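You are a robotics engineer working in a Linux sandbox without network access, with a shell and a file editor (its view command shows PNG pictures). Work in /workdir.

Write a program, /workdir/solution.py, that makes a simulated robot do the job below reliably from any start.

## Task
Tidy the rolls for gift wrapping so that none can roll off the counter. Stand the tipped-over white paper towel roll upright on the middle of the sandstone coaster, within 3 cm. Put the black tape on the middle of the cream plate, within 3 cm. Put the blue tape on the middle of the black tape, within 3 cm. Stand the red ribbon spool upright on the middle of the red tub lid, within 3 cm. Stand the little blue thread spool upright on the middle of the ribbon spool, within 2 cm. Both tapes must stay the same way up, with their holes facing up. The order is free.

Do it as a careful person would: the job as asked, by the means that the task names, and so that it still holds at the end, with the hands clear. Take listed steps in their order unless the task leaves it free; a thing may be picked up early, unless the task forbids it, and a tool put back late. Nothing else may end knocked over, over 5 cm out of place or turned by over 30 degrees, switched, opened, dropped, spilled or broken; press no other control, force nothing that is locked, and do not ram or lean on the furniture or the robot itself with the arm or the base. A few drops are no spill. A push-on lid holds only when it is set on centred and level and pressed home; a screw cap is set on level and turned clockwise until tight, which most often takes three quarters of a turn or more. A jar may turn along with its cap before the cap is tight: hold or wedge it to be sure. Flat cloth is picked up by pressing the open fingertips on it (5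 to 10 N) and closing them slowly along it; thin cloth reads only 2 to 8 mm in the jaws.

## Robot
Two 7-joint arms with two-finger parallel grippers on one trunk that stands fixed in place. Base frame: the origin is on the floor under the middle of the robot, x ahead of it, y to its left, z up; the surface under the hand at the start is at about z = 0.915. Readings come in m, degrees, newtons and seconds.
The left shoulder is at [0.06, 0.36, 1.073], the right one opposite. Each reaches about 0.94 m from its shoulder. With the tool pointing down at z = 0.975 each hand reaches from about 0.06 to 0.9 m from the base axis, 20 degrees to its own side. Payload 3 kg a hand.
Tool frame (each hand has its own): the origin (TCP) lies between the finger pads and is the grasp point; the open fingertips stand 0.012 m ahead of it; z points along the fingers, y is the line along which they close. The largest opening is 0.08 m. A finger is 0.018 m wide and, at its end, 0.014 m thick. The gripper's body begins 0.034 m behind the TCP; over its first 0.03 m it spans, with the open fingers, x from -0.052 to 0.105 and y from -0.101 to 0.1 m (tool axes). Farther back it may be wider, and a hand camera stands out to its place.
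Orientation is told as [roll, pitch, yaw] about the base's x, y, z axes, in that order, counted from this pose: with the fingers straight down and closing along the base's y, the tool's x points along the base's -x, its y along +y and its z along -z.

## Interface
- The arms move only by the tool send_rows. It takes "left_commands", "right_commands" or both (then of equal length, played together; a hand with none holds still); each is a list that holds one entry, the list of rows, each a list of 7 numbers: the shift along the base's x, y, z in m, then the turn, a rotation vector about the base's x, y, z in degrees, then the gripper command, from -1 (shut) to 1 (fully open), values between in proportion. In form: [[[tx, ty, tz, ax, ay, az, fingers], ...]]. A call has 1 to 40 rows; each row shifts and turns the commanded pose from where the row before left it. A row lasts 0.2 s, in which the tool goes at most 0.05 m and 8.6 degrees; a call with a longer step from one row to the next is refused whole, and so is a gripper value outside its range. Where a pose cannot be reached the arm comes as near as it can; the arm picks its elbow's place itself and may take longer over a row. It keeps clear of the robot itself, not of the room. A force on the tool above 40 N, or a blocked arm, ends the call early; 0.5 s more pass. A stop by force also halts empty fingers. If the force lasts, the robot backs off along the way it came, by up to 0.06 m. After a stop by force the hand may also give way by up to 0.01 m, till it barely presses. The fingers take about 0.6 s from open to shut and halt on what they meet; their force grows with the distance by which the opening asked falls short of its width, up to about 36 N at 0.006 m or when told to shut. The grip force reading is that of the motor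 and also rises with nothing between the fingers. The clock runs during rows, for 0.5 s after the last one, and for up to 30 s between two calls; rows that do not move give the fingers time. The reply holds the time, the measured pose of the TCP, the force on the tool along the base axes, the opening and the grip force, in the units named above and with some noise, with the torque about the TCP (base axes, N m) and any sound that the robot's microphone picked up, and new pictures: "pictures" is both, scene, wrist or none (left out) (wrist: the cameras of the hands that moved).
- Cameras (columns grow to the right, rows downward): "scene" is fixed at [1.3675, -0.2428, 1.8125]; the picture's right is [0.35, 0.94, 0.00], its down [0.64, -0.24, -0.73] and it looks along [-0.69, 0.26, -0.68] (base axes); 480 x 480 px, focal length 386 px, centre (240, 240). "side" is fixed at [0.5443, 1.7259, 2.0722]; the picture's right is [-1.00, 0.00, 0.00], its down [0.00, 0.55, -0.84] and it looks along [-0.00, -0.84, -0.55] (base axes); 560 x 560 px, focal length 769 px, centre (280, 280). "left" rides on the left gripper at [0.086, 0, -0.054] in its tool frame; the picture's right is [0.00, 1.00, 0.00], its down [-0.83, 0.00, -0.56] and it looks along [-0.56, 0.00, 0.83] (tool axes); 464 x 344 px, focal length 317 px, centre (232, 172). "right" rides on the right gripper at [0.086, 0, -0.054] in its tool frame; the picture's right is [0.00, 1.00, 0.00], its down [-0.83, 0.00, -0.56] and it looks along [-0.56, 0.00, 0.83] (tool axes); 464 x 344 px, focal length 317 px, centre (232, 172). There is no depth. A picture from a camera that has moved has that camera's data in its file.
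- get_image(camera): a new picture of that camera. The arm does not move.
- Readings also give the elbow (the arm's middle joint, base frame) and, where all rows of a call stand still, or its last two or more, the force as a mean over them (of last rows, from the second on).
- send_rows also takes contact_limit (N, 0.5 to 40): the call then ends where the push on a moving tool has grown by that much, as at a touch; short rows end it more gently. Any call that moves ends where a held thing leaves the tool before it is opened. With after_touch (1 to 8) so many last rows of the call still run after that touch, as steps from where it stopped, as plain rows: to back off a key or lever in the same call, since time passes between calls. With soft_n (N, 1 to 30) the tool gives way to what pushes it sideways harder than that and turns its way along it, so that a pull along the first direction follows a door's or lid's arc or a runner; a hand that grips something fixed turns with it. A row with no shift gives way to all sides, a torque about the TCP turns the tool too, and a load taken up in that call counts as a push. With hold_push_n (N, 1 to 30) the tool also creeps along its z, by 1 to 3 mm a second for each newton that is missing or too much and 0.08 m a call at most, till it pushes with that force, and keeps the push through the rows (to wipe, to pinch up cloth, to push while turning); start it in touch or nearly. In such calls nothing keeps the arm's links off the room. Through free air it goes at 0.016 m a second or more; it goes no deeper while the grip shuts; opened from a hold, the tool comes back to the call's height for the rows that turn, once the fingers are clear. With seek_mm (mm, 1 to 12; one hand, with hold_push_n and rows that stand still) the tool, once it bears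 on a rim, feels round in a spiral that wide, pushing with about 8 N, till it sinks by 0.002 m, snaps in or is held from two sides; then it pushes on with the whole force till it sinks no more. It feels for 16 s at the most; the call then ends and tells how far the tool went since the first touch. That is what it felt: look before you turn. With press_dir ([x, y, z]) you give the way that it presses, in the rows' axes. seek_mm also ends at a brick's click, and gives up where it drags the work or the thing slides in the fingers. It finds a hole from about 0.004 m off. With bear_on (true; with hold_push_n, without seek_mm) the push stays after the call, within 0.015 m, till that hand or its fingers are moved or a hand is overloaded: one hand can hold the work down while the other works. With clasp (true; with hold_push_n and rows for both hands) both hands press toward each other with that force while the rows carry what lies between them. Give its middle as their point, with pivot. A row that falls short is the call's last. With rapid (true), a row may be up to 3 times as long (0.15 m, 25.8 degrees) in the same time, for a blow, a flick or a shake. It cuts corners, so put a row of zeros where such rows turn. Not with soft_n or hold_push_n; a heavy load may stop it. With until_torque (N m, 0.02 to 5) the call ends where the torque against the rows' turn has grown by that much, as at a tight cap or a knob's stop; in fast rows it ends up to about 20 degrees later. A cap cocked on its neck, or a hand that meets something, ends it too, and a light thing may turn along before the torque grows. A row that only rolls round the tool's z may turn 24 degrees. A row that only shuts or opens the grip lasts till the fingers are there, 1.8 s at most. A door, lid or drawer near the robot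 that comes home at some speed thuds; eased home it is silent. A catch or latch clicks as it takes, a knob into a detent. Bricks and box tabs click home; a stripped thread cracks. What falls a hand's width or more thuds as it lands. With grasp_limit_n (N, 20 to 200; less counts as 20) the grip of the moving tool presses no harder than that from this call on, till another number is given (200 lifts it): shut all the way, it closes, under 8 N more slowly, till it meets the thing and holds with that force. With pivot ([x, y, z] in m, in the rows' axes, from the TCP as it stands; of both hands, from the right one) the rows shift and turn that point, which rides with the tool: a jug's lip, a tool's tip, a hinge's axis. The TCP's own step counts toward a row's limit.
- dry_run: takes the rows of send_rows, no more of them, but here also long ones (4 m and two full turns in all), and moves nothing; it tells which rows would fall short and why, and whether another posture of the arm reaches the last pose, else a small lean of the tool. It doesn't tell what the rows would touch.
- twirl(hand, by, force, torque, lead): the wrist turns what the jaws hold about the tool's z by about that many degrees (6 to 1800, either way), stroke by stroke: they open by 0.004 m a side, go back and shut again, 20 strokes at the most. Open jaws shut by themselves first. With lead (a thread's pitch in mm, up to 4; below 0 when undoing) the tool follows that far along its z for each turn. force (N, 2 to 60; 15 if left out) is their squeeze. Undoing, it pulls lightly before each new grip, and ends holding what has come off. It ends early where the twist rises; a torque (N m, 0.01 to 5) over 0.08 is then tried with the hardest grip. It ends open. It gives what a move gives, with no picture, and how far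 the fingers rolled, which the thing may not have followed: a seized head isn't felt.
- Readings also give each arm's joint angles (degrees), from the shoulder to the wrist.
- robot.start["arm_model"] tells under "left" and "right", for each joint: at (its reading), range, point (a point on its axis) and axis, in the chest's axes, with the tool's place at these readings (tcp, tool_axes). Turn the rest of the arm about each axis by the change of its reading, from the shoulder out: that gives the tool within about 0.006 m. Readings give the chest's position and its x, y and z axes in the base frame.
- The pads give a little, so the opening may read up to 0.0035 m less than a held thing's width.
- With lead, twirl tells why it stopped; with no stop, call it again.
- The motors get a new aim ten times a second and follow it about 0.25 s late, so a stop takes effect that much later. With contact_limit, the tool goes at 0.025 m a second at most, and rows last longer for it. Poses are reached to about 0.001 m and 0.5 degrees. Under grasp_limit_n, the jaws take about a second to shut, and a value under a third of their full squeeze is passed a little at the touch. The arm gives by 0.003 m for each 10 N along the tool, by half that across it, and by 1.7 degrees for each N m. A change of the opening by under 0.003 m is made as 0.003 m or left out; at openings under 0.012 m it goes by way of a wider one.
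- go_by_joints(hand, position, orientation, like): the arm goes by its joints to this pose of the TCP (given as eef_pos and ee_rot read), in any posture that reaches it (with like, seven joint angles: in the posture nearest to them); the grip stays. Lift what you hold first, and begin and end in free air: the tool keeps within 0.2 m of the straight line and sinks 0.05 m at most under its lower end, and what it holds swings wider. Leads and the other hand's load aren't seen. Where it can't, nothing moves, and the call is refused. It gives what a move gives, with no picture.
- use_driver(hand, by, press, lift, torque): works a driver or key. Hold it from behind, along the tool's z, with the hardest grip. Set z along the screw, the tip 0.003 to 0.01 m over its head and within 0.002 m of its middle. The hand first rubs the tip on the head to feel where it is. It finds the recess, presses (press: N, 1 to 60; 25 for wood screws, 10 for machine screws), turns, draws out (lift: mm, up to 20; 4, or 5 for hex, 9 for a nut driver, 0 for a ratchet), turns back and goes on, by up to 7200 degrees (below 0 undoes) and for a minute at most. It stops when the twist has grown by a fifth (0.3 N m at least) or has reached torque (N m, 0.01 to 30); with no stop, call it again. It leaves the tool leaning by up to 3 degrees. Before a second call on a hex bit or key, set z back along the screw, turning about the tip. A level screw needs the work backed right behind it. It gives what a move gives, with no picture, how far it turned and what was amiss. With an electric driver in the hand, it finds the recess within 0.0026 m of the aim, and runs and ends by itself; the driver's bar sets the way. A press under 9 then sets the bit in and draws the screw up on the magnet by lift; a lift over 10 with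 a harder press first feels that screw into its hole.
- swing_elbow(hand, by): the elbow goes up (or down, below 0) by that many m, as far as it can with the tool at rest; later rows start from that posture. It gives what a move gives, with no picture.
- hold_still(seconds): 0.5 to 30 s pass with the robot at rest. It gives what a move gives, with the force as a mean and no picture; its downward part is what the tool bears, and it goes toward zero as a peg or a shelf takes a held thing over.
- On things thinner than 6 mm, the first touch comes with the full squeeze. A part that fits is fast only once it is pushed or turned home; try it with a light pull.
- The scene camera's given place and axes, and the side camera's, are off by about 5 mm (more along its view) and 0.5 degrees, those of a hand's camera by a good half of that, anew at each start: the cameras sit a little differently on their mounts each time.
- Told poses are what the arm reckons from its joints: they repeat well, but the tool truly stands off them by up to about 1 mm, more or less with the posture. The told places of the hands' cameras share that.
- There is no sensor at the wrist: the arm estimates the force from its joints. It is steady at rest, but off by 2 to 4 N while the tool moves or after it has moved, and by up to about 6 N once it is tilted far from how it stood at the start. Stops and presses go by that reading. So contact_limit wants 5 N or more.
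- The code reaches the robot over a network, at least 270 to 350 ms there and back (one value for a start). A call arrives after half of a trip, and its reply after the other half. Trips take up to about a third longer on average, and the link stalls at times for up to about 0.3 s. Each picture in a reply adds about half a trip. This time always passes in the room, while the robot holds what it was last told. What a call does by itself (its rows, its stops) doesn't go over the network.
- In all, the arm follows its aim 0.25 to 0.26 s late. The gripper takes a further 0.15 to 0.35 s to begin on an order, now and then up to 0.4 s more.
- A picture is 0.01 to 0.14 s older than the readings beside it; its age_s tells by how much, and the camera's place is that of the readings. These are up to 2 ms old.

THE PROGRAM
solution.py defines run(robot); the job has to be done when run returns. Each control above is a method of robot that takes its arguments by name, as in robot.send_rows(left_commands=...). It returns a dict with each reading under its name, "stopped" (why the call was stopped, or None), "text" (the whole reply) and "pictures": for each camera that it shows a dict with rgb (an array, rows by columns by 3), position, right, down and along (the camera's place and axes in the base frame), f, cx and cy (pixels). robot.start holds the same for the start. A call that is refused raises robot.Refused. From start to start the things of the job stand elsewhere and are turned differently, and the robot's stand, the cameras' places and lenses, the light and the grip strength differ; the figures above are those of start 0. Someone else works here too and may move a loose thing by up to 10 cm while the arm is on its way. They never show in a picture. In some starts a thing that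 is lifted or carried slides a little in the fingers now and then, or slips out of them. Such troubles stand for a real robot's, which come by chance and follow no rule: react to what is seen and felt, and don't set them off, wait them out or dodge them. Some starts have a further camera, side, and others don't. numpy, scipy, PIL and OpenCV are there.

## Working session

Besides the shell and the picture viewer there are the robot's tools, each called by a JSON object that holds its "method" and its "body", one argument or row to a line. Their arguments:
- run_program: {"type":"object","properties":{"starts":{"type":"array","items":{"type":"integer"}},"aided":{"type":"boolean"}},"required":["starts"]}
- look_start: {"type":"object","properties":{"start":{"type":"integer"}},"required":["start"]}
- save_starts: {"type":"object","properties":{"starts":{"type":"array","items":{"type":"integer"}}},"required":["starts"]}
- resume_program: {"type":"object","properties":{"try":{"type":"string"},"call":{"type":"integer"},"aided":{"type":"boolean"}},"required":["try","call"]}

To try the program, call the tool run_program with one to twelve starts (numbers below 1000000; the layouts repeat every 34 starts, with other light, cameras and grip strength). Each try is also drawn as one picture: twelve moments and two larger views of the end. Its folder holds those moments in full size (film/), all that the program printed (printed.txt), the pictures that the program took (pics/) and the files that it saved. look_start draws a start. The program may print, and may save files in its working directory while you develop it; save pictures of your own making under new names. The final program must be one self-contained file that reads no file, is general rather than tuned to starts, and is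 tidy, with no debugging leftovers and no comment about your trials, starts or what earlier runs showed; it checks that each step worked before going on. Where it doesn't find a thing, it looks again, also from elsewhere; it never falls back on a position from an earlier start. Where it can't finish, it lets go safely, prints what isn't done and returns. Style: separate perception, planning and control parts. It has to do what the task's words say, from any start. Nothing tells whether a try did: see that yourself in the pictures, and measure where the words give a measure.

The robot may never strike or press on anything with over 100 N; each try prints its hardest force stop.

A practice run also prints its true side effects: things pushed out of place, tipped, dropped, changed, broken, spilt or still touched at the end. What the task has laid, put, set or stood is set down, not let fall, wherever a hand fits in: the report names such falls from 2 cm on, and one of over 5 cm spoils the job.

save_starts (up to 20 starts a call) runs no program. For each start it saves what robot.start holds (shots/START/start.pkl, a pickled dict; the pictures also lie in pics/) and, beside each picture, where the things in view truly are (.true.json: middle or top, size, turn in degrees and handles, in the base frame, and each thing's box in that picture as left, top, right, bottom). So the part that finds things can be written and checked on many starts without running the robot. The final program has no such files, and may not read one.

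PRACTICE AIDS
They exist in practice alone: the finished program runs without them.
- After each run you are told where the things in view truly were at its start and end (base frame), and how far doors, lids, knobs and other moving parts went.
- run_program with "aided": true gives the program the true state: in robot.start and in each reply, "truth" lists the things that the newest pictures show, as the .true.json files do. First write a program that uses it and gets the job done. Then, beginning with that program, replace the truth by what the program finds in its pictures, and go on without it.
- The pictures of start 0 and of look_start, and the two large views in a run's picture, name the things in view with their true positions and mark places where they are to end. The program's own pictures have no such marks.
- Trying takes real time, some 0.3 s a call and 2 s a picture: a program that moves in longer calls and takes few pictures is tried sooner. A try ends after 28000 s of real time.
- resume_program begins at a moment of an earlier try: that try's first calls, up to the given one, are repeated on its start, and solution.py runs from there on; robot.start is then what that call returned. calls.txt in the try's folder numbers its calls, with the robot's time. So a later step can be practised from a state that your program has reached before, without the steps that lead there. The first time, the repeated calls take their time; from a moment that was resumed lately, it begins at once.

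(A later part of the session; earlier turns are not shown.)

{"method": "run_program", "body": {
  "starts": [1,3],
  "aided": true
}}

```text
start 1: the program ran to its end; ended at 967 s after 517 calls; force stops 0; side effects: none; picture: runs/006_start1/film.png
truly, at the start (base frame, m): paper towel roll middle [0.769, -0.378, 0.951], turned 76.0 degrees; sandstone coaster middle [0.721, -0.218, 0.918], turned 13.0 degrees; duct tape middle [0.329, -0.251, 0.939], turned -66.0 degrees; side plate middle [0.321, 0.122, 0.924], turned 169.0 degrees; masking tape middle [0.576, 0.259, 0.927], turned 111.0 degrees; ribbon spool middle [0.367, 0.309, 0.935], turned -163.0 degrees; food tub lid middle [0.713, 0.584, 1.013], turned 64.0 degrees; thread spool middle [0.474, 0.35, 0.931], turned -18.0 degrees; gift box lid middle [0.592, 0.059, 1.174], turned -72.0 degrees; pink gift box middle [0.592, 0.059, 1.118], turned -72.0 degrees; gift box lid middle [0.588, 0.055, 1.038], turned -81.0 degrees; balloons pack middle [0.77, 0.27, 1.024], turned -100.0 degrees; treat bags pack middle [0.805, -0.02, 1.02], turned -76.0 degrees; cake candles pack middle [0.756, 0.01, 1.008], turned -84.0 degrees; pink gift box middle [0.588, 0.055, 0.981], turned -81.0 degrees; ribbed tumbler middle [0.55, -0.388, 0.989], turned -14.0 degrees
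truly, at the end (base frame, m): paper towel roll middle [0.594, -0.183, 1.055], turned -2.0 degrees; sandstone coaster middle [0.721, -0.218, 0.918], turned 13.0 degrees; duct tape middle [0.342, -0.111, 0.939], turned -24.0 degrees; side plate middle [0.321, 0.122, 0.924], turned 169.0 degrees; masking tape middle [0.576, 0.259, 0.927], turned 111.0 degrees; ribbon spool middle [0.716, 0.583, 1.038], turned 152.0 degrees; food tub lid middle [0.713, 0.584, 1.013], turned 64.0 degrees; thread spool middle [0.716, 0.584, 1.074], turned -4.0 degrees; ribbed tumbler middle [0.305, -0.685, 1.001], turned -47.0 degrees; ribbed tumbler middle [0.55, -0.388, 0.989], turned -14.0 degrees
truly, parts that move: outlet reset button slides from 0 (shut) to 4 (open) mm: 0 at the start, 0 to 0 on the way, 0 at the end
81 s: the plate is not where it was
142 s: the plate is not where it was
200 s: the plate is not where it was
259 s: the plate is not where it was
315 s: the black tape slipped
361 s: the plate is not where it was
421 s: the plate is not where it was
solution.py:1638: UserWarning: Gimbal lock detected. Setting third angle to zero since it is not possible to uniquely determine all angles.
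  if not pre: _say(' ',name,*[_d(x) for x in a[:2]],'->',_d(r),'%.1fs'%(_time.process_time()-t))
589 s: the coaster is not where it was
749 s: the coaster is nowhere to be seen
786 s: the coaster is nowhere to be seen
NOT done: the black tape upright on the middle of the plate
NOT done: the blue tape upright on the middle of the black tape
Done: the ribbon spool upright on the middle of the tub lid
Done: the thread spool upright on the middle of the ribbon spool
NOT done: the paper towel roll upright on the middle of the coaster

start 3: the program ran to its end; ended at 568 s after 323 calls; force stops 0; side effects: none; picture: runs/006_start3/film.png
truly, at the start (base frame, m): paper towel roll middle [0.919, -0.428, 0.951], turned 76.0 degrees; sandstone coaster middle [0.724, -0.242, 0.918], turned 3.0 degrees; duct tape middle [0.539, -0.339, 0.939], turned 128.0 degrees; side plate middle [0.5, 0.067, 0.924], turned 91.0 degrees; masking tape middle [0.661, 0.25, 0.927], turned 179.0 degrees; ribbon spool middle [0.589, 0.524, 0.935], turned 69.0 degrees; food tub lid middle [0.902, 0.519, 1.013], turned 112.0 degrees; thread spool middle [0.502, 0.456, 0.931], turned -28.0 degrees; gift box lid middle [0.742, 0.009, 1.174], turned -72.0 degrees; pink gift box middle [0.742, 0.009, 1.118], turned -72.0 degrees; gift box lid middle [0.738, 0.005, 1.038], turned -81.0 degrees; ribbed tumbler middle [0.7, -0.438, 0.989], turned -14.0 degrees; pink gift box middle [0.738, 0.005, 0.981], turned -81.0 degrees; cake candles pack middle [0.906, -0.04, 1.008], turned -84.0 degrees; treat bags pack middle [0.955, -0.07, 1.02], turned -76.0 degrees; paper straws pack middle [1.02, -0.055, 1.041], turned -94.0 degrees
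truly, at the end (base frame, m): paper towel roll middle [0.713, -0.238, 1.062], turned 20.0 degrees; sandstone coaster middle [0.724, -0.242, 0.918], turned 3.0 degrees; duct tape middle [0.5, -0.171, 0.939], turned 120.0 degrees; side plate middle [0.5, 0.067, 0.924], turned 91.0 degrees; masking tape middle [0.612, 0.232, 0.927], turned 150.0 degrees; ribbon spool middle [0.898, 0.512, 1.038], turned -36.0 degrees; food tub lid middle [0.902, 0.519, 1.013], turned 112.0 degrees; thread spool middle [0.903, 0.515, 1.074], turned -102.0 degrees; ribbed tumbler middle [0.455, -0.735, 1.001], turned -47.0 degrees
62 s: the black tape has moved
95 s: the plate is not where it was
146 s: the plate is not where it was
195 s: the black tape slipped
511 s: the plate is not where it was
NOT done: the black tape upright on the middle of the plate
NOT done: the blue tape upright on the middle of the black tape
Done: the ribbon spool upright on the middle of the tub lid
Done: the thread spool upright on the middle of the ribbon spool
Done: the paper towel roll upright on the middle of the coaster
```

```bash
cd /workdir; ls runs/006_start1; sed -n 1,95p runs/006_start1/log.txt | cut -c1-230; tail -1 runs/006_start1/log.txt
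```

```text
calls.txt
film
film.png
log.pkl
log.txt
pics
printed.txt
solution.py
   1.7   #1 send_ lr 4 [ 530.   271.1 1349.2] [0. 0. 0.] q [6, -9, 4, 88, 1, 102, 10] F [-0.5 -0.6  1. ] w 79.9/0 
   3.8   #2 send_ lr 6 [ 439.8  210.8 1401.2] [ 0.  19.7 -9.9] q [10, -1, 9, 66, 4, 134, 12] F [-0.7  0.   1.4] w 79.9/0 
   7.8   #5 send_ lr 10 [ 429.3  579.4 1400.2] [ 0.  20.3 -0.2] q [-10, 2, -15, 63, -11, 132, -32] F [ 0.5 -1.5  0.2] w 79.9/0 
  12.0   #8 send_ lr 10 [ 580.9  640.5 1359.6] [ -0.4  15.  -65.1] q [-15, 17, -11, 53, -12, 110, -94] F [0.9 0.7 0.1] w 79.9/0 
  16.7   #11 send_ lr 12 [ 770.9  580.5 1339.9] [   0.3   37.8 -145.1] q [-15, 18, 0, 69, -14, 58, -156] F [0.6 0.6 0.3] w 79.9/0 
  20.6   #14 send_ lr 8 [ 790.5  278.8 1351. ] [  -0.1   38.  -171.9] q [-1, 16, 12, 71, -16, 58, -158] F [ 0.2 -1.2  0.1] w 79.9/0 
  24.6   #17 send_ lr 10 [ 598.3  420.1 1360.4] [   0.4   10.1 -109.8] q [-6, 0, 3, 77, -9, 99, -114] F [ 0.5 -0.7  1.5] w 79.9/0 
  29.3   #20 send_ lr 12 [ 559.9  219.5 1359.7] [ -0.4   5.  -30.1] q [6, 5, 11, 68, -2, 112, -14] F [ 1.1 -1.4 -0.7] w 79.9/0 
  34.0   #23 send_ lr 9 [ 401.2  520.3 1359.8] [-0.1  9.8  0. ] q [-11, -20, -9, 94, -7, 114, -21] F [-1.4 -0.3  0.9] w 79.9/0 
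  35.2   #24 swing l 0 [ 401.2  520.2 1359.8] [-0.1  9.8  0. ] q [-11, -20, -9, 94, -7, 114, -21] F [-1.4 -0.4  0.8] w 79.9/0 
  36.4   #25 swing r 0 [ 400.  -520.6 1359.5] [ 0.  10.3  0.3] q [-9, -20, -10, 94, -7, 115, -21] F [ 1.2 -2.8 -0.1] w 79.9/0 
  36.4   find plate [left right left right] -> <plate [321.5 121.1 924. ] lean0 b0 q1.00 w3.86 err[ 0.5 -0.9  0. ] tilt0> 0.1s
  36.4   find coaster [left right left right] -> <coaster [ 719.6 -218.6  918.5] lean0 b0 q0.90 w3.68 err[-1.4 -0.6  0.5] tilt0> 0.1s
  36.4   find tub lid [left right left right] -> <tub lid [ 712.3  582.1 1013. ] lean0 b0 q0.82 w1.69 err[-0.7 -1.9  0. ] tilt0> 0.2s
  36.4   find black tape [left right left right] -> <black tape [ 329.  -251.7  939. ] lean0 b0 q0.62 w1.49 err[ 0.  -0.7  0. ] tilt0> 0.4s
  36.4   find blue tape [left right left right] -> <blue tape [577.1 258.2 927.5] lean0 b0 q1.00 w4.68 err[ 1.1 -0.8  0.5] tilt0> 0.2s
  36.4   find ribbon spool [left right left right] -> <ribbon spool [367.9 308.7 935. ] lean0 b0 q0.96 w2.42 err[ 0.9 -0.3  0. ] tilt0> 2.9s
  36.4   find thread spool [left right left right] -> <thread spool [474.9 349.3 931. ] lean0 b0 q0.78 w2.38 err[ 0.9 -0.7  0. ] tilt0> 7.1s
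  36.4   find paper towel roll [left right left right] -> <paper towel roll [ 768.7 -377.5  950. ] lean90 b166 q0.92 w3.92 err[-0.3  0.5 -1. ] tilt90> 3.8s
  36.4 attempt black tape
  36.4   transfer <black tape [ 329.  -251.7  939. ] lean0 b0 q0.62 w1.49 err[ 0.  -0.7  0. ] tilt0> [321.5 121.1 921.5] -> <plan 10 left g[ 283.9 -235.3  944. ][   0.    0. -110.] r[293.9  81.8 950.5][  0.   0. -35.] q[ 17. -25. 
  36.4   viewpoint right <plate [321.5 121.1 924. ] lean0 b0 q1.00 w3.86 err[ 0.5 -0.9  0. ] tilt0> -> <[ 486.9 -346.5 1338.3][  0.  -19.8 109.5]> 0.2s
  59.5   #28 send_ r 16 [ 486.7 -346.4 1339. ] [  0.3 -19.7 109.5] q [14, -15, -18, 95, 14, 107, -109] F [-0.9 -2.2 -0.7] w 79.9/0 
  59.5 pick left black tape 
  65.0   #29 send_ l 22 [ 283.3 -234.8 1043.3] [   0.2    0.3 -110.2] q [35, 21, 39, 100, -14, 64, -32] F [-1.6  0.5  1.2] w 58.1/0 
  65.0   track black tape [left] -> <black tape [ 329.  -252.7  939. ] lean0 b0 q0.76 w0.61 err[-0.  -1.7  0. ] tilt0> 0.0s
  67.3   #31 send_ l 4 [ 284.3 -236.2  988.5] [   0.3    0.2 -110.1] q [36, 24, 37, 104, -18, 58, -30] F [-0.8 -0.7  2.7] w 58.1/0 
  67.3   track black tape [left] -> <black tape [ 329.2 -252.5  939. ] lean0 b0 q0.50 w0.27 err[ 0.2 -1.5  0. ] tilt0> 0.1s
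  69.8   #33 send_ l 1 [ 284.4 -236.   980.9] [  -0.6   -0.3 -109.6] q [36, 25, 37, 104, -17, 57, -30] F [ 0.  -0.6  2.1] w 58.1/0 
  72.8   #34 send_ l 10 [ 283.8 -235.5  944.6] [  -0.1    0.2 -110.1] q [37, 28, 36, 106, -20, 53, -28] F [ 0.5 -0.2  0.9] w 58.1/0 
  74.5   #35 send_ l 1 [ 283.7 -235.6  944.9] [   0.3    0.1 -110.1] q [37, 28, 36, 106, -20, 53, -28] F [0.  1.1 1. ] w 17.8/38 
  76.0   #36 send_ l 3 [ 283.9 -235.7  974.2] [   0.2    0.1 -110.1] q [36, 25, 37, 105, -18, 56, -29] F [ 0.  -0.7 -2.2] w 17.8/38 
  76.0 line_up left plate
  76.0   best_release left <black tape [-0.2 48.5  6.2] lean0 b72 q0.50 w0.27 err[-328.2  298.5 -962.8] tilt0> -> [6.516 <[293.4  81.6 951.4][  0.3   0.1 -35.1]> [<[ 283.9 -235.7  981.4][   0.2    0.1 -110.1]> <[288.6 -77.1 981.4]
  80.6   #37 send_ l 15 [293.9  81.2 981.7] [  0.4   0.  -34.9] q [23, -28, 29, 158, 17, 48, 2] F [-0.6 -1.9  0. ] w 17.5/38 
  80.6   track plate [left right scene side] -> None 0.1s
  80.6 SETBACK in line_up the plate is not where it was
  80.6 SETBACK in attempt the plate is not where it was
  80.6 put_aside left
  80.6   best_release left <black tape [-0.2 48.5  6.2] lean0 b72 q0.50 w0.27 err[-319.2  -71.5 -969.8] tilt0> -> [2.263 <[ 291.7 -105.6  944.9][  0.3   0.1 -94.9]> [<[ 293.9   81.2 1014.9][  0.4   0.  -34.9]> <[ 292.8  -12.2 1014
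  87.7   #42 send_ l 16 [ 291.1 -106.   974.3] [  0.1   0.  -95. ] q [30, 3, 34, 131, -2, 47, -30] F [-0.1 -0.5  0. ] w 17.5/38 
  87.7 set_down left [ 340. -110.  915.]
  90.6   #43 send_ l 12 [ 291.9 -104.9  944.7] [  0.5   0.4 -95. ] q [30, 6, 33, 132, -6, 43, -27] F [ 0.1  0.8 -0.7] w 17.5/38 stopped in row 10 (left hand): the force on the tool changed by as much as was asked; the commanded po
  92.1   #44 send_ l 1 [ 292.  -105.2  944.8] [  0.5   0.4 -95. ] q [30, 7, 33, 132, -6, 43, -27] F [0.1 1.  1.5] w 49.7/0 
  93.8   #45 send_ l 4 [ 291.5 -105.6 1005. ] [  0.4   0.4 -95. ] q [30, 0, 34, 129, -1, 51, -31] F [0.6 0.  0.7] w 49.7/0 
  95.4   #46 send_ l 3 [ 291.4 -105.6 1064.6] [  0.5   0.3 -94.9] q [30, -5, 33, 125, 3, 60, -33] F [ 2.2 -1.3  2.7] w 49.7/0 
  95.4 attempt black tape
  95.4 find_again plate <plate [321.5 121.1 924. ] lean0 b0 q1.00 w3.86 err[ 0.5 -0.9  0. ] tilt0>
  95.4   viewpoint left <plate [321.5 121.1 945. ] lean0 b0 q1.00 w0.00 err[ 0.5 -0.9 21. ] tilt0> -> <[ 295.9  243.9 1294.7][ -0.    7.9 -78.2]> 0.2s
  99.0   #47 send_ l 12 [ 295.2  243.2 1294.9] [ -0.1   7.6 -78.5] q [22, -46, 5, 125, -3, 106, -54] F [ 0.  -0.1  0.4] w 49.7/0 
  99.0   viewpoint left <plate [321.5 121.1 945. ] lean0 b0 q1.00 w0.00 err[ 0.5 -0.9 21. ] tilt0> -> <[ 343.6   -5.5 1282.9][-21.5  20.4 166. ]> 0.2s
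 104.5   #49 send_ l 18 [ 344.    -5.1 1282.6] [-21.7  20.7 165.8] q [48, -16, 14, 108, -25, 91, -129] F [0.7 1.3 0.7] w 49.7/0 
 104.5   find plate [left left] -> <plate [322.1 120.7 924. ] lean0 b0 q1.00 w1.69 err[ 1.1 -1.3  0. ] tilt0> 0.0s
 104.5   look_closely plate [left left] -> None 0.0s
 111.7   #51 send_ l 28 [ 400.3  521.8 1360.4] [ 0.2 10.1  0.2] q [-5, -20, -13, 94, -8, 115, -19] F [ 0.3 -0.9 -0.3] w 49.7/0 
 112.9   #52 swing l 0 [ 400.4  521.4 1360.6] [ 0.3 10.1  0. ] q [-4, -20, -13, 94, -8, 115, -20] F [ 0.4 -0.6 -0.4] w 49.7/0 
 117.2   #53 send_ r 16 [ 400.5 -520.1 1359.5] [-0.1 10.1 -0.1] q [-9, -20, -10, 94, -7, 115, -20] F [-0.2  1.2  0.3] w 79.9/0 
 118.5   #54 swing r 0 [ 400.2 -519.9 1359.6] [ 0.  10.1  0.1] q [-9, -20, -10, 94, -7, 115, -20] F [-0.7  1.   0.3] w 79.9/0 
 118.5   transfer <black tape [ 340. -110.  939.] lean0 b0 q1.00 w0.00 err[ 1. -2.  0.] tilt0> [322.1 120.7 921.5] -> <plan 8 right g[ 376.8 -140.9  944. ][ 0.  0. 50.] r[365.6 100.4 950.5][ 0.  0. 65.] q[ 25.  11.  32. 125.  -9. 
 118.5   viewpoint left <plate [322.1 120.7 924. ] lean0 b0 q1.00 w1.69 err[ 1.1 -1.3  0. ] tilt0> -> <[ 287.4  581.7 1335.5][ -0.  -18.1 -85.7]> 0.2s
 123.8   #55 send_ l 14 [ 287.1  581.1 1335.9] [  0.  -18.3 -85.7] q [14, -45, -37, 107, -8, 114, -102] F [-0.3 -1.2  1.2] w 49.7/0 
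 123.8 pick right black tape 
 127.8   #56 send_ r 14 [ 376.  -140.4 1044.8] [ 0.1 -0.1 50.1] q [18, -28, 16, 150, 9, 58, -23] F [-1.6 -2.1  0.9] w 58.1/0 
 127.8   track black tape [right] -> <black tape [ 338.6 -107.8  939. ] lean0 b0 q0.69 w0.54 err[-0.4  0.2  0. ] tilt0> 0.0s
 130.2   #58 send_ r 4 [ 375.2 -139.2  989.6] [ 0.2 -0.1 50. ] q [18, -23, 18, 154, 9, 48, -22] F [ 0.5 -1.8  1.7] w 58.1/0 
 130.2   track black tape [right] -> <black tape [ 338.6 -108.6  939. ] lean0 b0 q0.71 w0.42 err[-0.4 -0.6  0. ] tilt0> 0.0s
 131.9   #60 send_ r 1 [ 375.5 -139.   981. ] [ 0.   0.4 50. ] q [18, -22, 18, 155, 9, 46, -22] F [-1.1 -0.9  1.5] w 58.1/0 
 134.8   #61 send_ r 10 [ 375.5 -139.1  943.8] [-0.3 -0.2 50. ] q [17, -17, 19, 157, 8, 39, -21] F [ 1.5 -0.6  0.8] w 58.1/0 
 136.5   #62 send_ r 1 [ 375.4 -139.1  943.8] [-0.2 -0.2 50.1] q [17, -17, 19, 157, 8, 39, -21] F [ 0.4 -0.8  0.8] w 18.6/38 
 138.0   #63 send_ r 3 [ 375.4 -139.4  974. ] [-0.5 -0.2 50. ] q [18, -21, 18, 156, 9, 44, -21] F [-0.4 -1.3 -3.4] w 18.6/38 
 138.0 line_up right plate
 138.0   best_release right <black tape [ 0.2 47.8  4.6] lean0 b-135 q0.71 w0.42 err[-339.8  156.8 -964.4] tilt0> -> [6.401 <[365.5 100.7 950.3][-0.2 -0.2 65. ]> [<[ 375.4 -139.4  980.3][-0.5 -0.2 50. ]> <[370.4 -19.4 980.3][-0.4 
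 141.5   #64 send_ r 11 [365.5 100.4 979.7] [ 0.4 -0.1 64.8] q [26, 8, 31, 124, -5, 49, -5] F [-0.1 -0.9 -0.5] w 18.6/38 
 141.5   track plate [left right scene side] -> None 0.0s
 141.5 SETBACK in line_up the plate is not where it was
 141.5 SETBACK in attempt the plate is not where it was
 141.5 put_aside right
 141.5   best_release right <black tape [ 0.2 47.8  4.6] lean0 b-135 q0.71 w0.42 err[-323.8  -73.2 -971.4] tilt0> -> [2.470 <[ 383.3 -130.2  943.8][-0.2 -0.2 64.8]> [<[ 365.5  100.4 1013.8][ 0.4 -0.1 64.8]> <[ 374.4  -14.9 1013.8]
 148.1   #69 send_ r 14 [ 383.2 -130.6  973.6] [-0.4 -0.4 64.8] q [17, -19, 19, 154, 9, 44, -36] F [-0.8  0.2 -1.1] w 17.8/38 
 148.1 set_down right [ 340. -110.  915.]
 150.9   #70 send_ r 12 [ 384.3 -130.4  944.8] [-0.3 -0.4 64.8] q [16, -15, 20, 155, 8, 38, -35] F [-1.4 -2.5  1. ] w 17.8/38 stopped in row 10 (right hand): the force on the tool changed by as much as was asked; the commanded pos
 152.4   #71 send_ r 1 [ 384.3 -130.3  944.9] [-0.4 -0.4 64.9] q [16, -15, 20, 155, 8, 38, -35] F [-1.4 -2.   2.2] w 50.0/0 
 154.1   #72 send_ r 4 [ 383.4 -130.8 1005.2] [-0.4 -0.4 64.9] q [17, -23, 18, 152, 9, 50, -36] F [-0.7 -2.4 -1.8] w 50.0/0 
 155.7   #73 send_ r 3 [ 382.5 -131.  1065. ] [-0.4 -0.4 64.9] q [18, -28, 17, 147, 9, 60, -37] F [ 0.4 -1.  -0.4] w 50.0/0 
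 155.7 attempt black tape
 155.7 find_again plate <plate [322.1 120.7 924. ] lean0 b0 q1.00 w1.69 err[ 1.1 -1.3  0. ] tilt0>
 155.7   viewpoint left <plate [322.1 120.7 945. ] lean0 b0 q1.00 w0.00 err[ 1.1 -1.3 21. ] tilt0> -> <[ 371.2  246.3 1296.3][  -0.     6.7 -111.4]> 0.2s
 158.8   #74 send_ l 10 [ 371.6  246.6 1296.7] [   0.2    6.8 -111.4] q [24, -38, 0, 121, -7, 97, -88] F [-0.6 -0.5  1.3] w 49.7/0 
 158.8   viewpoint left <plate [322.1 120.7 945. ] lean0 b0 q1.00 w0.00 err[ 1.1 -1.3 21. ] tilt0> -> <[ 450.2   94.4 1407.7][  0.   13.3 168.4]> 0.2s
 163.0   #76 send_ l 12 [ 450.3   94.6 1407.3] [ -0.2  13.  168.4] q [43, -15, -4, 87, -7, 95, -155] F [-0.1  0.5  0.5] w 49.7/0 
 163.0   find plate [left left] -> <plate [322.6 120.  924. ] lean0 b0 q1.00 w1.69 err[ 1.6 -2.   0. ] tilt0> 0.0s
 163.0   look_closely plate [left left] -> None 0.0s
 170.4   #78 send_ l 28 [ 400.3  520.1 1359.5] [-0.2 10.3  0.2] q [-5, -20, -13, 94, -8, 115, -19] F [-0.2 -0.5  1.6] w 49.7/0 
 171.7   #79 swing l 0 [ 400.1  519.8 1359.6] [-0.1 10.3  0. ] q [-5, -20, -13, 94, -8, 115, -19] F [-0.3 -0.8  1.7] w 49.7/0 
 175.5   #80 send_ r 14 [ 400.2 -520.7 1360.8] [ 0.2 10.1 -0.2] q [-11, -20, -9, 94, -7, 115, -21] F [ 0.1  0.6 -0.3] w 50.0/0 
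 967.0 end; MB 194 cpu 70.205456583
```

```bash
cd /workdir && ls && wc -l src/*.py dev.py && cat build.sh && cat dev.py && cat src/a_common.py src/b_camera.py
```

```text
base.py
build.sh
dev.py
kin0.py
pics
runs
shots
sol.py
solution.py
src
start0
sv.py
t_cal.py
t_cal2.py
t_carve.py
t_cls.py
t_col.py
t_det.py
t_near.py
t_plan.py
t_rel.py
t_rel2.py
t_v.py
truth.py
viz.py
   88 src/a_common.py
  150 src/b_camera.py
  303 src/c_things.py
   69 src/d_relief.py
  138 src/d_sight.py
  123 src/e_arm.py
  291 src/f_plan.py
   92 src/g_rig.py
  333 src/h_job.py
   61 dev.py
 1648 total
cat src/[a-z]_*.py > sol.py
if [ "$1" = dev ]; then cat sol.py dev.py > solution.py; fi
if [ "$1" = final ]; then cp sol.py solution.py; fi


# ---- development logging ----
import pickle as _pk, time as _time, traceback as _tb, resource as _rs
_LOG=[]; _F=open('log.txt','w',buffering=1)
_TN={ROLL:'paper towel roll',COASTER:'sandstone coaster',BLACK_TAPE:'duct tape',BLUE_TAPE:'masking tape',PLATE:'side plate',RIBBON:'ribbon spool',THREAD:'thread spool',LID:'food tub lid'}
_TRUE={}; _NOW=[0.]
np.set_printoptions(precision=1,suppress=True,linewidth=220)
def _say(*a): print('%6.1f'%_NOW[0],*a,file=_F)
class _Robot:
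    def __init__(s,r): s._r=r; s.start=r.start; s.Refused=r.Refused; s.n=0; s.note('start',{},r.start)
    def note(s,name,k,r):
        _NOW[0]=r.get('time_s',_NOW[0])
        tr=r.get('truth'); tr=tr['things'] if isinstance(tr,dict) else tr
        for t in tr or []: _TRUE[t['name']]=t
        q=dict(r); q.pop('text',None)
        q['pictures']={c:dict(p,rgb=cv2.imencode('.jpg',p['rgb'][...,::-1],[1,96])[1]) for c,p in r.get('pictures',{}).items()}
        with open('log.pkl','ab') as f: _pk.dump((s.n,name,k,q),f)
    def __getattr__(s,name):
        def call(**k):
            s.n+=1
            try: r=getattr(s._r,name)(**k)
            except s.Refused as e: _say('  #%d REFUSED'%s.n,name,e); raise
            s.note(name,k,r)
            if name!='get_image':
                hs=[h for h in HANDS if h+'_commands' in k] or [k.get('hand')]
                h=hs[0]
                _say('  #%d'%s.n,name[:5],''.join(x[0] for x in hs),len(k.get(h+'_commands',[[]])[0]),np.array(r[h+'_eef_pos'])*1000,np.array(r[h+'_ee_rot']),'q',np.round(r[h+'_joint angles']).astype(int).tolist(),'F',np.array(r[h+'_force']),'w %.1f/%.0f'%(r[h+'_grip_width']*1000,r[h+'_grasp_force']),r['stopped'] or '')
            return r
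        return call
def _d(x):
    if isinstance(x,Kind): return x.name
    if isinstance(x,Step): return x.kind.name
    if isinstance(x,Thing):
        t=_TRUE.get(_TN[x.kind]); e=' err%s tilt%s'%((x.centre-t['centre'])*1000,t.get('tilt')) if t else ''
        return '<%s %s lean%.0f b%.0f q%.2f w%.2f%s>'%(x.kind.name,x.centre*1000,x.lean,bearing(x.axis),x.quality,x.weight,e)
    if isinstance(x,Plan): return '<plan %.0f %s g%s%s r%s%s q%s>'%(x.cost,x.hand,x.grasp.pose.p*1000,x.grasp.pose.angles(),x.release.p*1000,x.release.angles(),np.degrees(x.postures[1]).round())
    if isinstance(x,Pose): return '<%s%s>'%(x.p*1000,x.angles())
    if isinstance(x,Shot): return x.camera
    if isinstance(x,(list,tuple)): return '['+' '.join(_d(y) for y in x[:4])+']'
    if isinstance(x,np.ndarray): return str(np.degrees(x).round()) if x.shape==(7,) else str(x*1000)
    if isinstance(x,float): return '%.3f'%x
    return str(x)[:30] if isinstance(x,(str,bool,int,type(None))) else ''
def _wrap(cls,name,pre=False):
    f=getattr(cls,name)
    def g(self,*a,**k):
        if pre: _say(name,*map(_d,a))
        t=_time.process_time()
        try: r=f(self,*a,**k)
        except Setback as e: _say('SETBACK in',name,e); raise
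        if not pre: _say(' ',name,*[_d(x) for x in a[:2]],'->',_d(r),'%.1fs'%(_time.process_time()-t))
        return r
    setattr(cls,name,g)
for _n in ('attempt','pick','line_up','set_down','put_aside','abandon','find_again','inspect','move_aside','straighten'): _wrap(Job,_n,True)
for _n in ('find','track','in_hand','look_closely'): _wrap(Scene,_n)
for _n in ('transfer','best_release','viewpoint'): _wrap(Planner,_n)
_run=run
def run(robot):
    try: _run(_Robot(robot))
    except Exception: _say(_tb.format_exc()); raise
    finally: _say('end; MB',_rs.getrusage(0).ru_maxrss//1024,'cpu',_time.process_time())
"""Tidy the gift-wrapping rolls: stand the paper towel roll on its coaster, stack the two tapes
on the plate and the two spools on the tub's lid.

The file has four parts: perception (what is where), planning (how to move), control (moving
the arms and feeling what happens) and the job, which ties them together and checks each step.
Lengths are in metres and places in the robot's base frame.
"""
import copy
import functools
import itertools
from dataclasses import dataclass, field, replace

import cv2
import numpy as np
from scipy import ndimage, optimize
from scipy.spatial.transform import Rotation

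cv2.setNumThreads(1)

HANDS = ('left', 'right')
SIDE = {'left': 1, 'right': -1}
UP = np.array([0., 0., 1.])
TOOL_DOWN = np.diag([-1., 1., -1.])
COUNTER_Z = 0.915
BARRED = 1000.


def other(hand):
    return HANDS[1 - HANDS.index(hand)]


def unit(v):
    return v / (np.linalg.norm(v, axis=-1, keepdims=True) + 1e-12)


def heading(degrees):
    """The level direction at this angle from the base's x."""
    return np.array([np.cos(np.radians(degrees)), np.sin(np.radians(degrees)), 0.])


def bearing(v):
    return float(np.degrees(np.arctan2(v[1], v[0])))


def turn(axis, degrees):
    return Rotation.from_rotvec(np.radians(degrees) * np.asarray(axis, float)).as_matrix()


def across(axis):
    """Two directions at right angles to the axis and to each other."""
    first = unit(np.cross(axis, UP if abs(axis[2]) < 0.9 else [0., 1., 0.]))
    return first, np.cross(axis, first)


def gap(a, b):
    """The level distance between two points."""
    return float(np.hypot(a[0] - b[0], a[1] - b[1]))


@dataclass(frozen=True, eq=False)
class Pose:
    """The TCP's place and the tool's axes (as columns)."""
    p: np.ndarray
    R: np.ndarray

    @staticmethod
    def from_reading(position, angles):
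        R = Rotation.from_euler('xyz', angles, degrees=True).as_matrix() @ TOOL_DOWN
        return Pose(np.array(position, float), R)

    def angles(self):
        return Rotation.from_matrix(self.R @ TOOL_DOWN).as_euler('xyz', degrees=True)

    def shifted(self, by):
        return Pose(self.p + by, self.R)

    def at_height(self, z):
        return Pose(np.array([self.p[0], self.p[1], z]), self.R)

    def to_base(self, points):
        return self.p + np.asarray(points) @ self.R.T

    def to_tool(self, points):
        return (np.asarray(points) - self.p) @ self.R

    def step_to(self, other):
        """The shift and the turn (a rotation vector in degrees) that lead to the other pose."""
        return other.p - self.p, Rotation.from_matrix(other.R @ self.R.T).as_rotvec(degrees=True)


# ======================================================================================
# Perception: cameras
# ======================================================================================

class Grid:
    """Square cells over the part of the room in which the job is done."""
    LOW, HIGH = np.array([0.14, -0.90]), np.array([1.18, 0.86])

    def __init__(self, cell):
        self.cell = cell
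        self.shape = tuple(np.round((self.HIGH - self.LOW) / cell).astype(int))

    def place(self, index):
        return self.LOW + np.asarray(index) * self.cell

    def index(self, points):
        return (np.asarray(points)[..., :2] - self.LOW) / self.cell


class Shot:
    """One picture with its camera. `usable` is False where the hand or its load is in the way."""

    def __init__(self, camera, picture):
        self.camera, self.rgb = camera, picture['rgb']
        self.origin = np.array(picture['position'], float)
        self.axes = unit(np.array([picture['right'], picture['down'], picture['along']], float))
        self.f = picture['f']
        self.centre = np.array([picture['cx'], picture['cy']]) - 0.5
        self.usable = np.ones(self.rgb.shape[:2], np.uint8)
        self.colours, self.maps = None, {}

    def remounted(self, error):
        """This shot with the camera shifted (error[:3]) and turned (error[3:]) in its own axes."""
        shot = copy.copy(self)
        shot.origin = self.origin + error[:3] @ self.axes
        shot.axes = Rotation.from_rotvec(error[3:]).as_matrix().T @ self.axes
        return shot

    def project(self, points):
        local = (points - self.origin) @ self.axes.T
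        return self.centre + self.f * local[..., :2] / np.maximum(local[..., 2:], 1e-3)

    def on_level(self, pixels, z):
        """Where the rays through these pixels meet the level z."""
        flat = (pixels - self.centre) / self.f
        rays = flat @ self.axes[:2] + self.axes[2]
        return self.origin + rays * (z - self.origin[2]) / np.minimum(rays[..., 2:], -1e-3)

    def hide(self, corners):
        """Mark the convex body with these corners as being in the way."""
        pixels = np.clip(self.project(corners), -4000, 4000).astype(np.int32)
        cv2.fillConvexPoly(self.usable, cv2.convexHull(pixels), 0)

    def hide_balls(self, centres, radii):
        depths = (centres - self.origin) @ self.axes[2]
        for centre, radius, depth in zip(centres, radii, depths):
            if depth > 2 * radius:
                cv2.circle(self.usable, self.project(centre).astype(int).tolist(), int(self.f * radius / depth), 0, -1)

    def without(self, bodies):
        """This shot with more convex bodies in the way."""
        shot = copy.copy(self)
        shot.usable, shot.maps = self.usable.copy(), {}
        for corners in bodies:
            if np.any((corners - self.origin) @ self.axes[2] > 0.01):
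                shot.hide(corners)
        return shot

    def homography(self, grid, z):
        """The map from the grid's (column, row) at the level z to pixels."""
        lens = np.array([[self.f, 0, self.centre[0]], [0, self.f, self.centre[1]], [0, 0, 1]])
        plane = np.array([[0, grid.cell, 0], [grid.cell, 0, 0], np.r_[grid.LOW, z] - self.origin])
        return lens @ self.axes @ plane.T

    def from_above(self, image, grid, z):
        """An image of this camera as it would look from straight above if it lay at the level z."""
        H = self.homography(grid, z)
        flat = cv2.warpPerspective(image, H, grid.shape[::-1],
                                   flags=cv2.INTER_LINEAR | cv2.WARP_INVERSE_MAP)
        rows, columns = np.ogrid[:grid.shape[0], :grid.shape[1]]
        flat[H[2, 1] * rows < 0.01 - H[2, 2] - H[2, 0] * columns] = 0
        return flat

    def into_picture(self, image, grid, z):
        """The reverse of from_above."""
        return cv2.warpPerspective(image, self.homography(grid, z), self.rgb.shape[1::-1])


def speckles(shot, grid, z):
    """The counter's pattern as this shot shows it from above, and where the shot covers it."""
    grey = np.sqrt(cv2.cvtColor(shot.rgb, cv2.COLOR_RGB2GRAY).astype(np.float32))
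    flat = shot.from_above(cv2.GaussianBlur(grey, (0, 0), 0.6), grid, z)
    covered = shot.from_above(shot.usable * np.uint8(255), grid, z) == 255
    weight = covered.astype(np.float32)

    def smooth(sigma):
        return (cv2.GaussianBlur(flat * weight, (0, 0), sigma)
                / (cv2.GaussianBlur(weight, (0, 0), sigma) + 1e-6))
    return (smooth(0.7) - smooth(2.5)) * weight, covered


def match_speckles(shots, grid, half=9, reach=10):
    """Patches of the counter that two shots show: rows of (shot, place in it, shot, place)."""
    flats, covers = zip(*(speckles(shot, grid, COUNTER_Z) for shot in shots))
    square = np.ones((2 * half + 1,) * 2, np.uint8)
    covers = [cv2.erode(cover.astype(np.uint8), square) for cover in covers]
    wide, matches = half + reach, []
    for i, j in itertools.product(*(range(wide, n - wide, 2 * half) for n in grid.shape)):
        spot = np.r_[grid.place((i, j)), COUNTER_Z]
        seeing = sorted((k for k in range(len(shots)) if covers[k][i, j]),
                        key=lambda k: np.linalg.norm(shots[k].origin - spot))
        for a, b in itertools.product(seeing[:2], seeing[1:]):
            patch = flats[a][i - half:i + half + 1, j - half:j + half + 1]
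            if a == b or patch.std() < 0.15:
                continue
            score = cv2.matchTemplate(flats[b][i - wide:i + wide + 1, j - wide:j + wide + 1],
                                      patch, cv2.TM_CCOEFF_NORMED)
            _, best, _, (c, r) = cv2.minMaxLoc(score)
            if best > 0.7 and 0 < min(r, c) and max(r, c) < 2 * reach:
                peak = [n + (lo - hi) / (2 * (lo + hi - 2 * best) - 1e-9) for n, (lo, _, hi) in
                        ((r, score[r - 1:r + 2, c]), (c, score[r, c - 1:c + 2]))]
                matches.append([a, *spot[:2], b, *grid.place(np.add((i, j), peak) - reach)])
    return np.array(matches).reshape(-1, 6)


def calibrate(shots):
    """Find how each camera sits on its mount, from the counter's pattern in overlapping shots."""
    cameras = sorted({shot.camera for shot in shots})
    matches = match_speckles(shots, Grid(0.003))
    owner = matches[:, [0, 3]].astype(int)
    places = np.dstack([matches[:, [1, 4]], matches[:, [2, 5]], np.full(owner.shape, COUNTER_Z)])
    pixels = [shot.project(places[owner == k]) for k, shot in enumerate(shots)]
    spread = np.array([[0.003] * 3 + [0.005] * 3 if camera in HANDS else [0.007] * 3 + [0.009] * 3
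                       for camera in cameras])

    def mounts(x):
        return dict(zip(cameras, x.reshape(-1, 6) * spread))

    def misfit(x):
        errors, hits = mounts(x), np.empty_like(places)
        for k, shot in enumerate(shots):
            hits[owner == k] = shot.remounted(errors[shot.camera]).on_level(pixels[k], COUNTER_Z)
        return np.r_[(hits[:, 0, :2] - hits[:, 1, :2]).ravel() / 0.001, x]

    x = np.zeros(spread.size)
    for scale in (4., 1.):
        x = optimize.least_squares(misfit, x, loss='cauchy', f_scale=scale, max_nfev=15).x
    return mounts(x)
```

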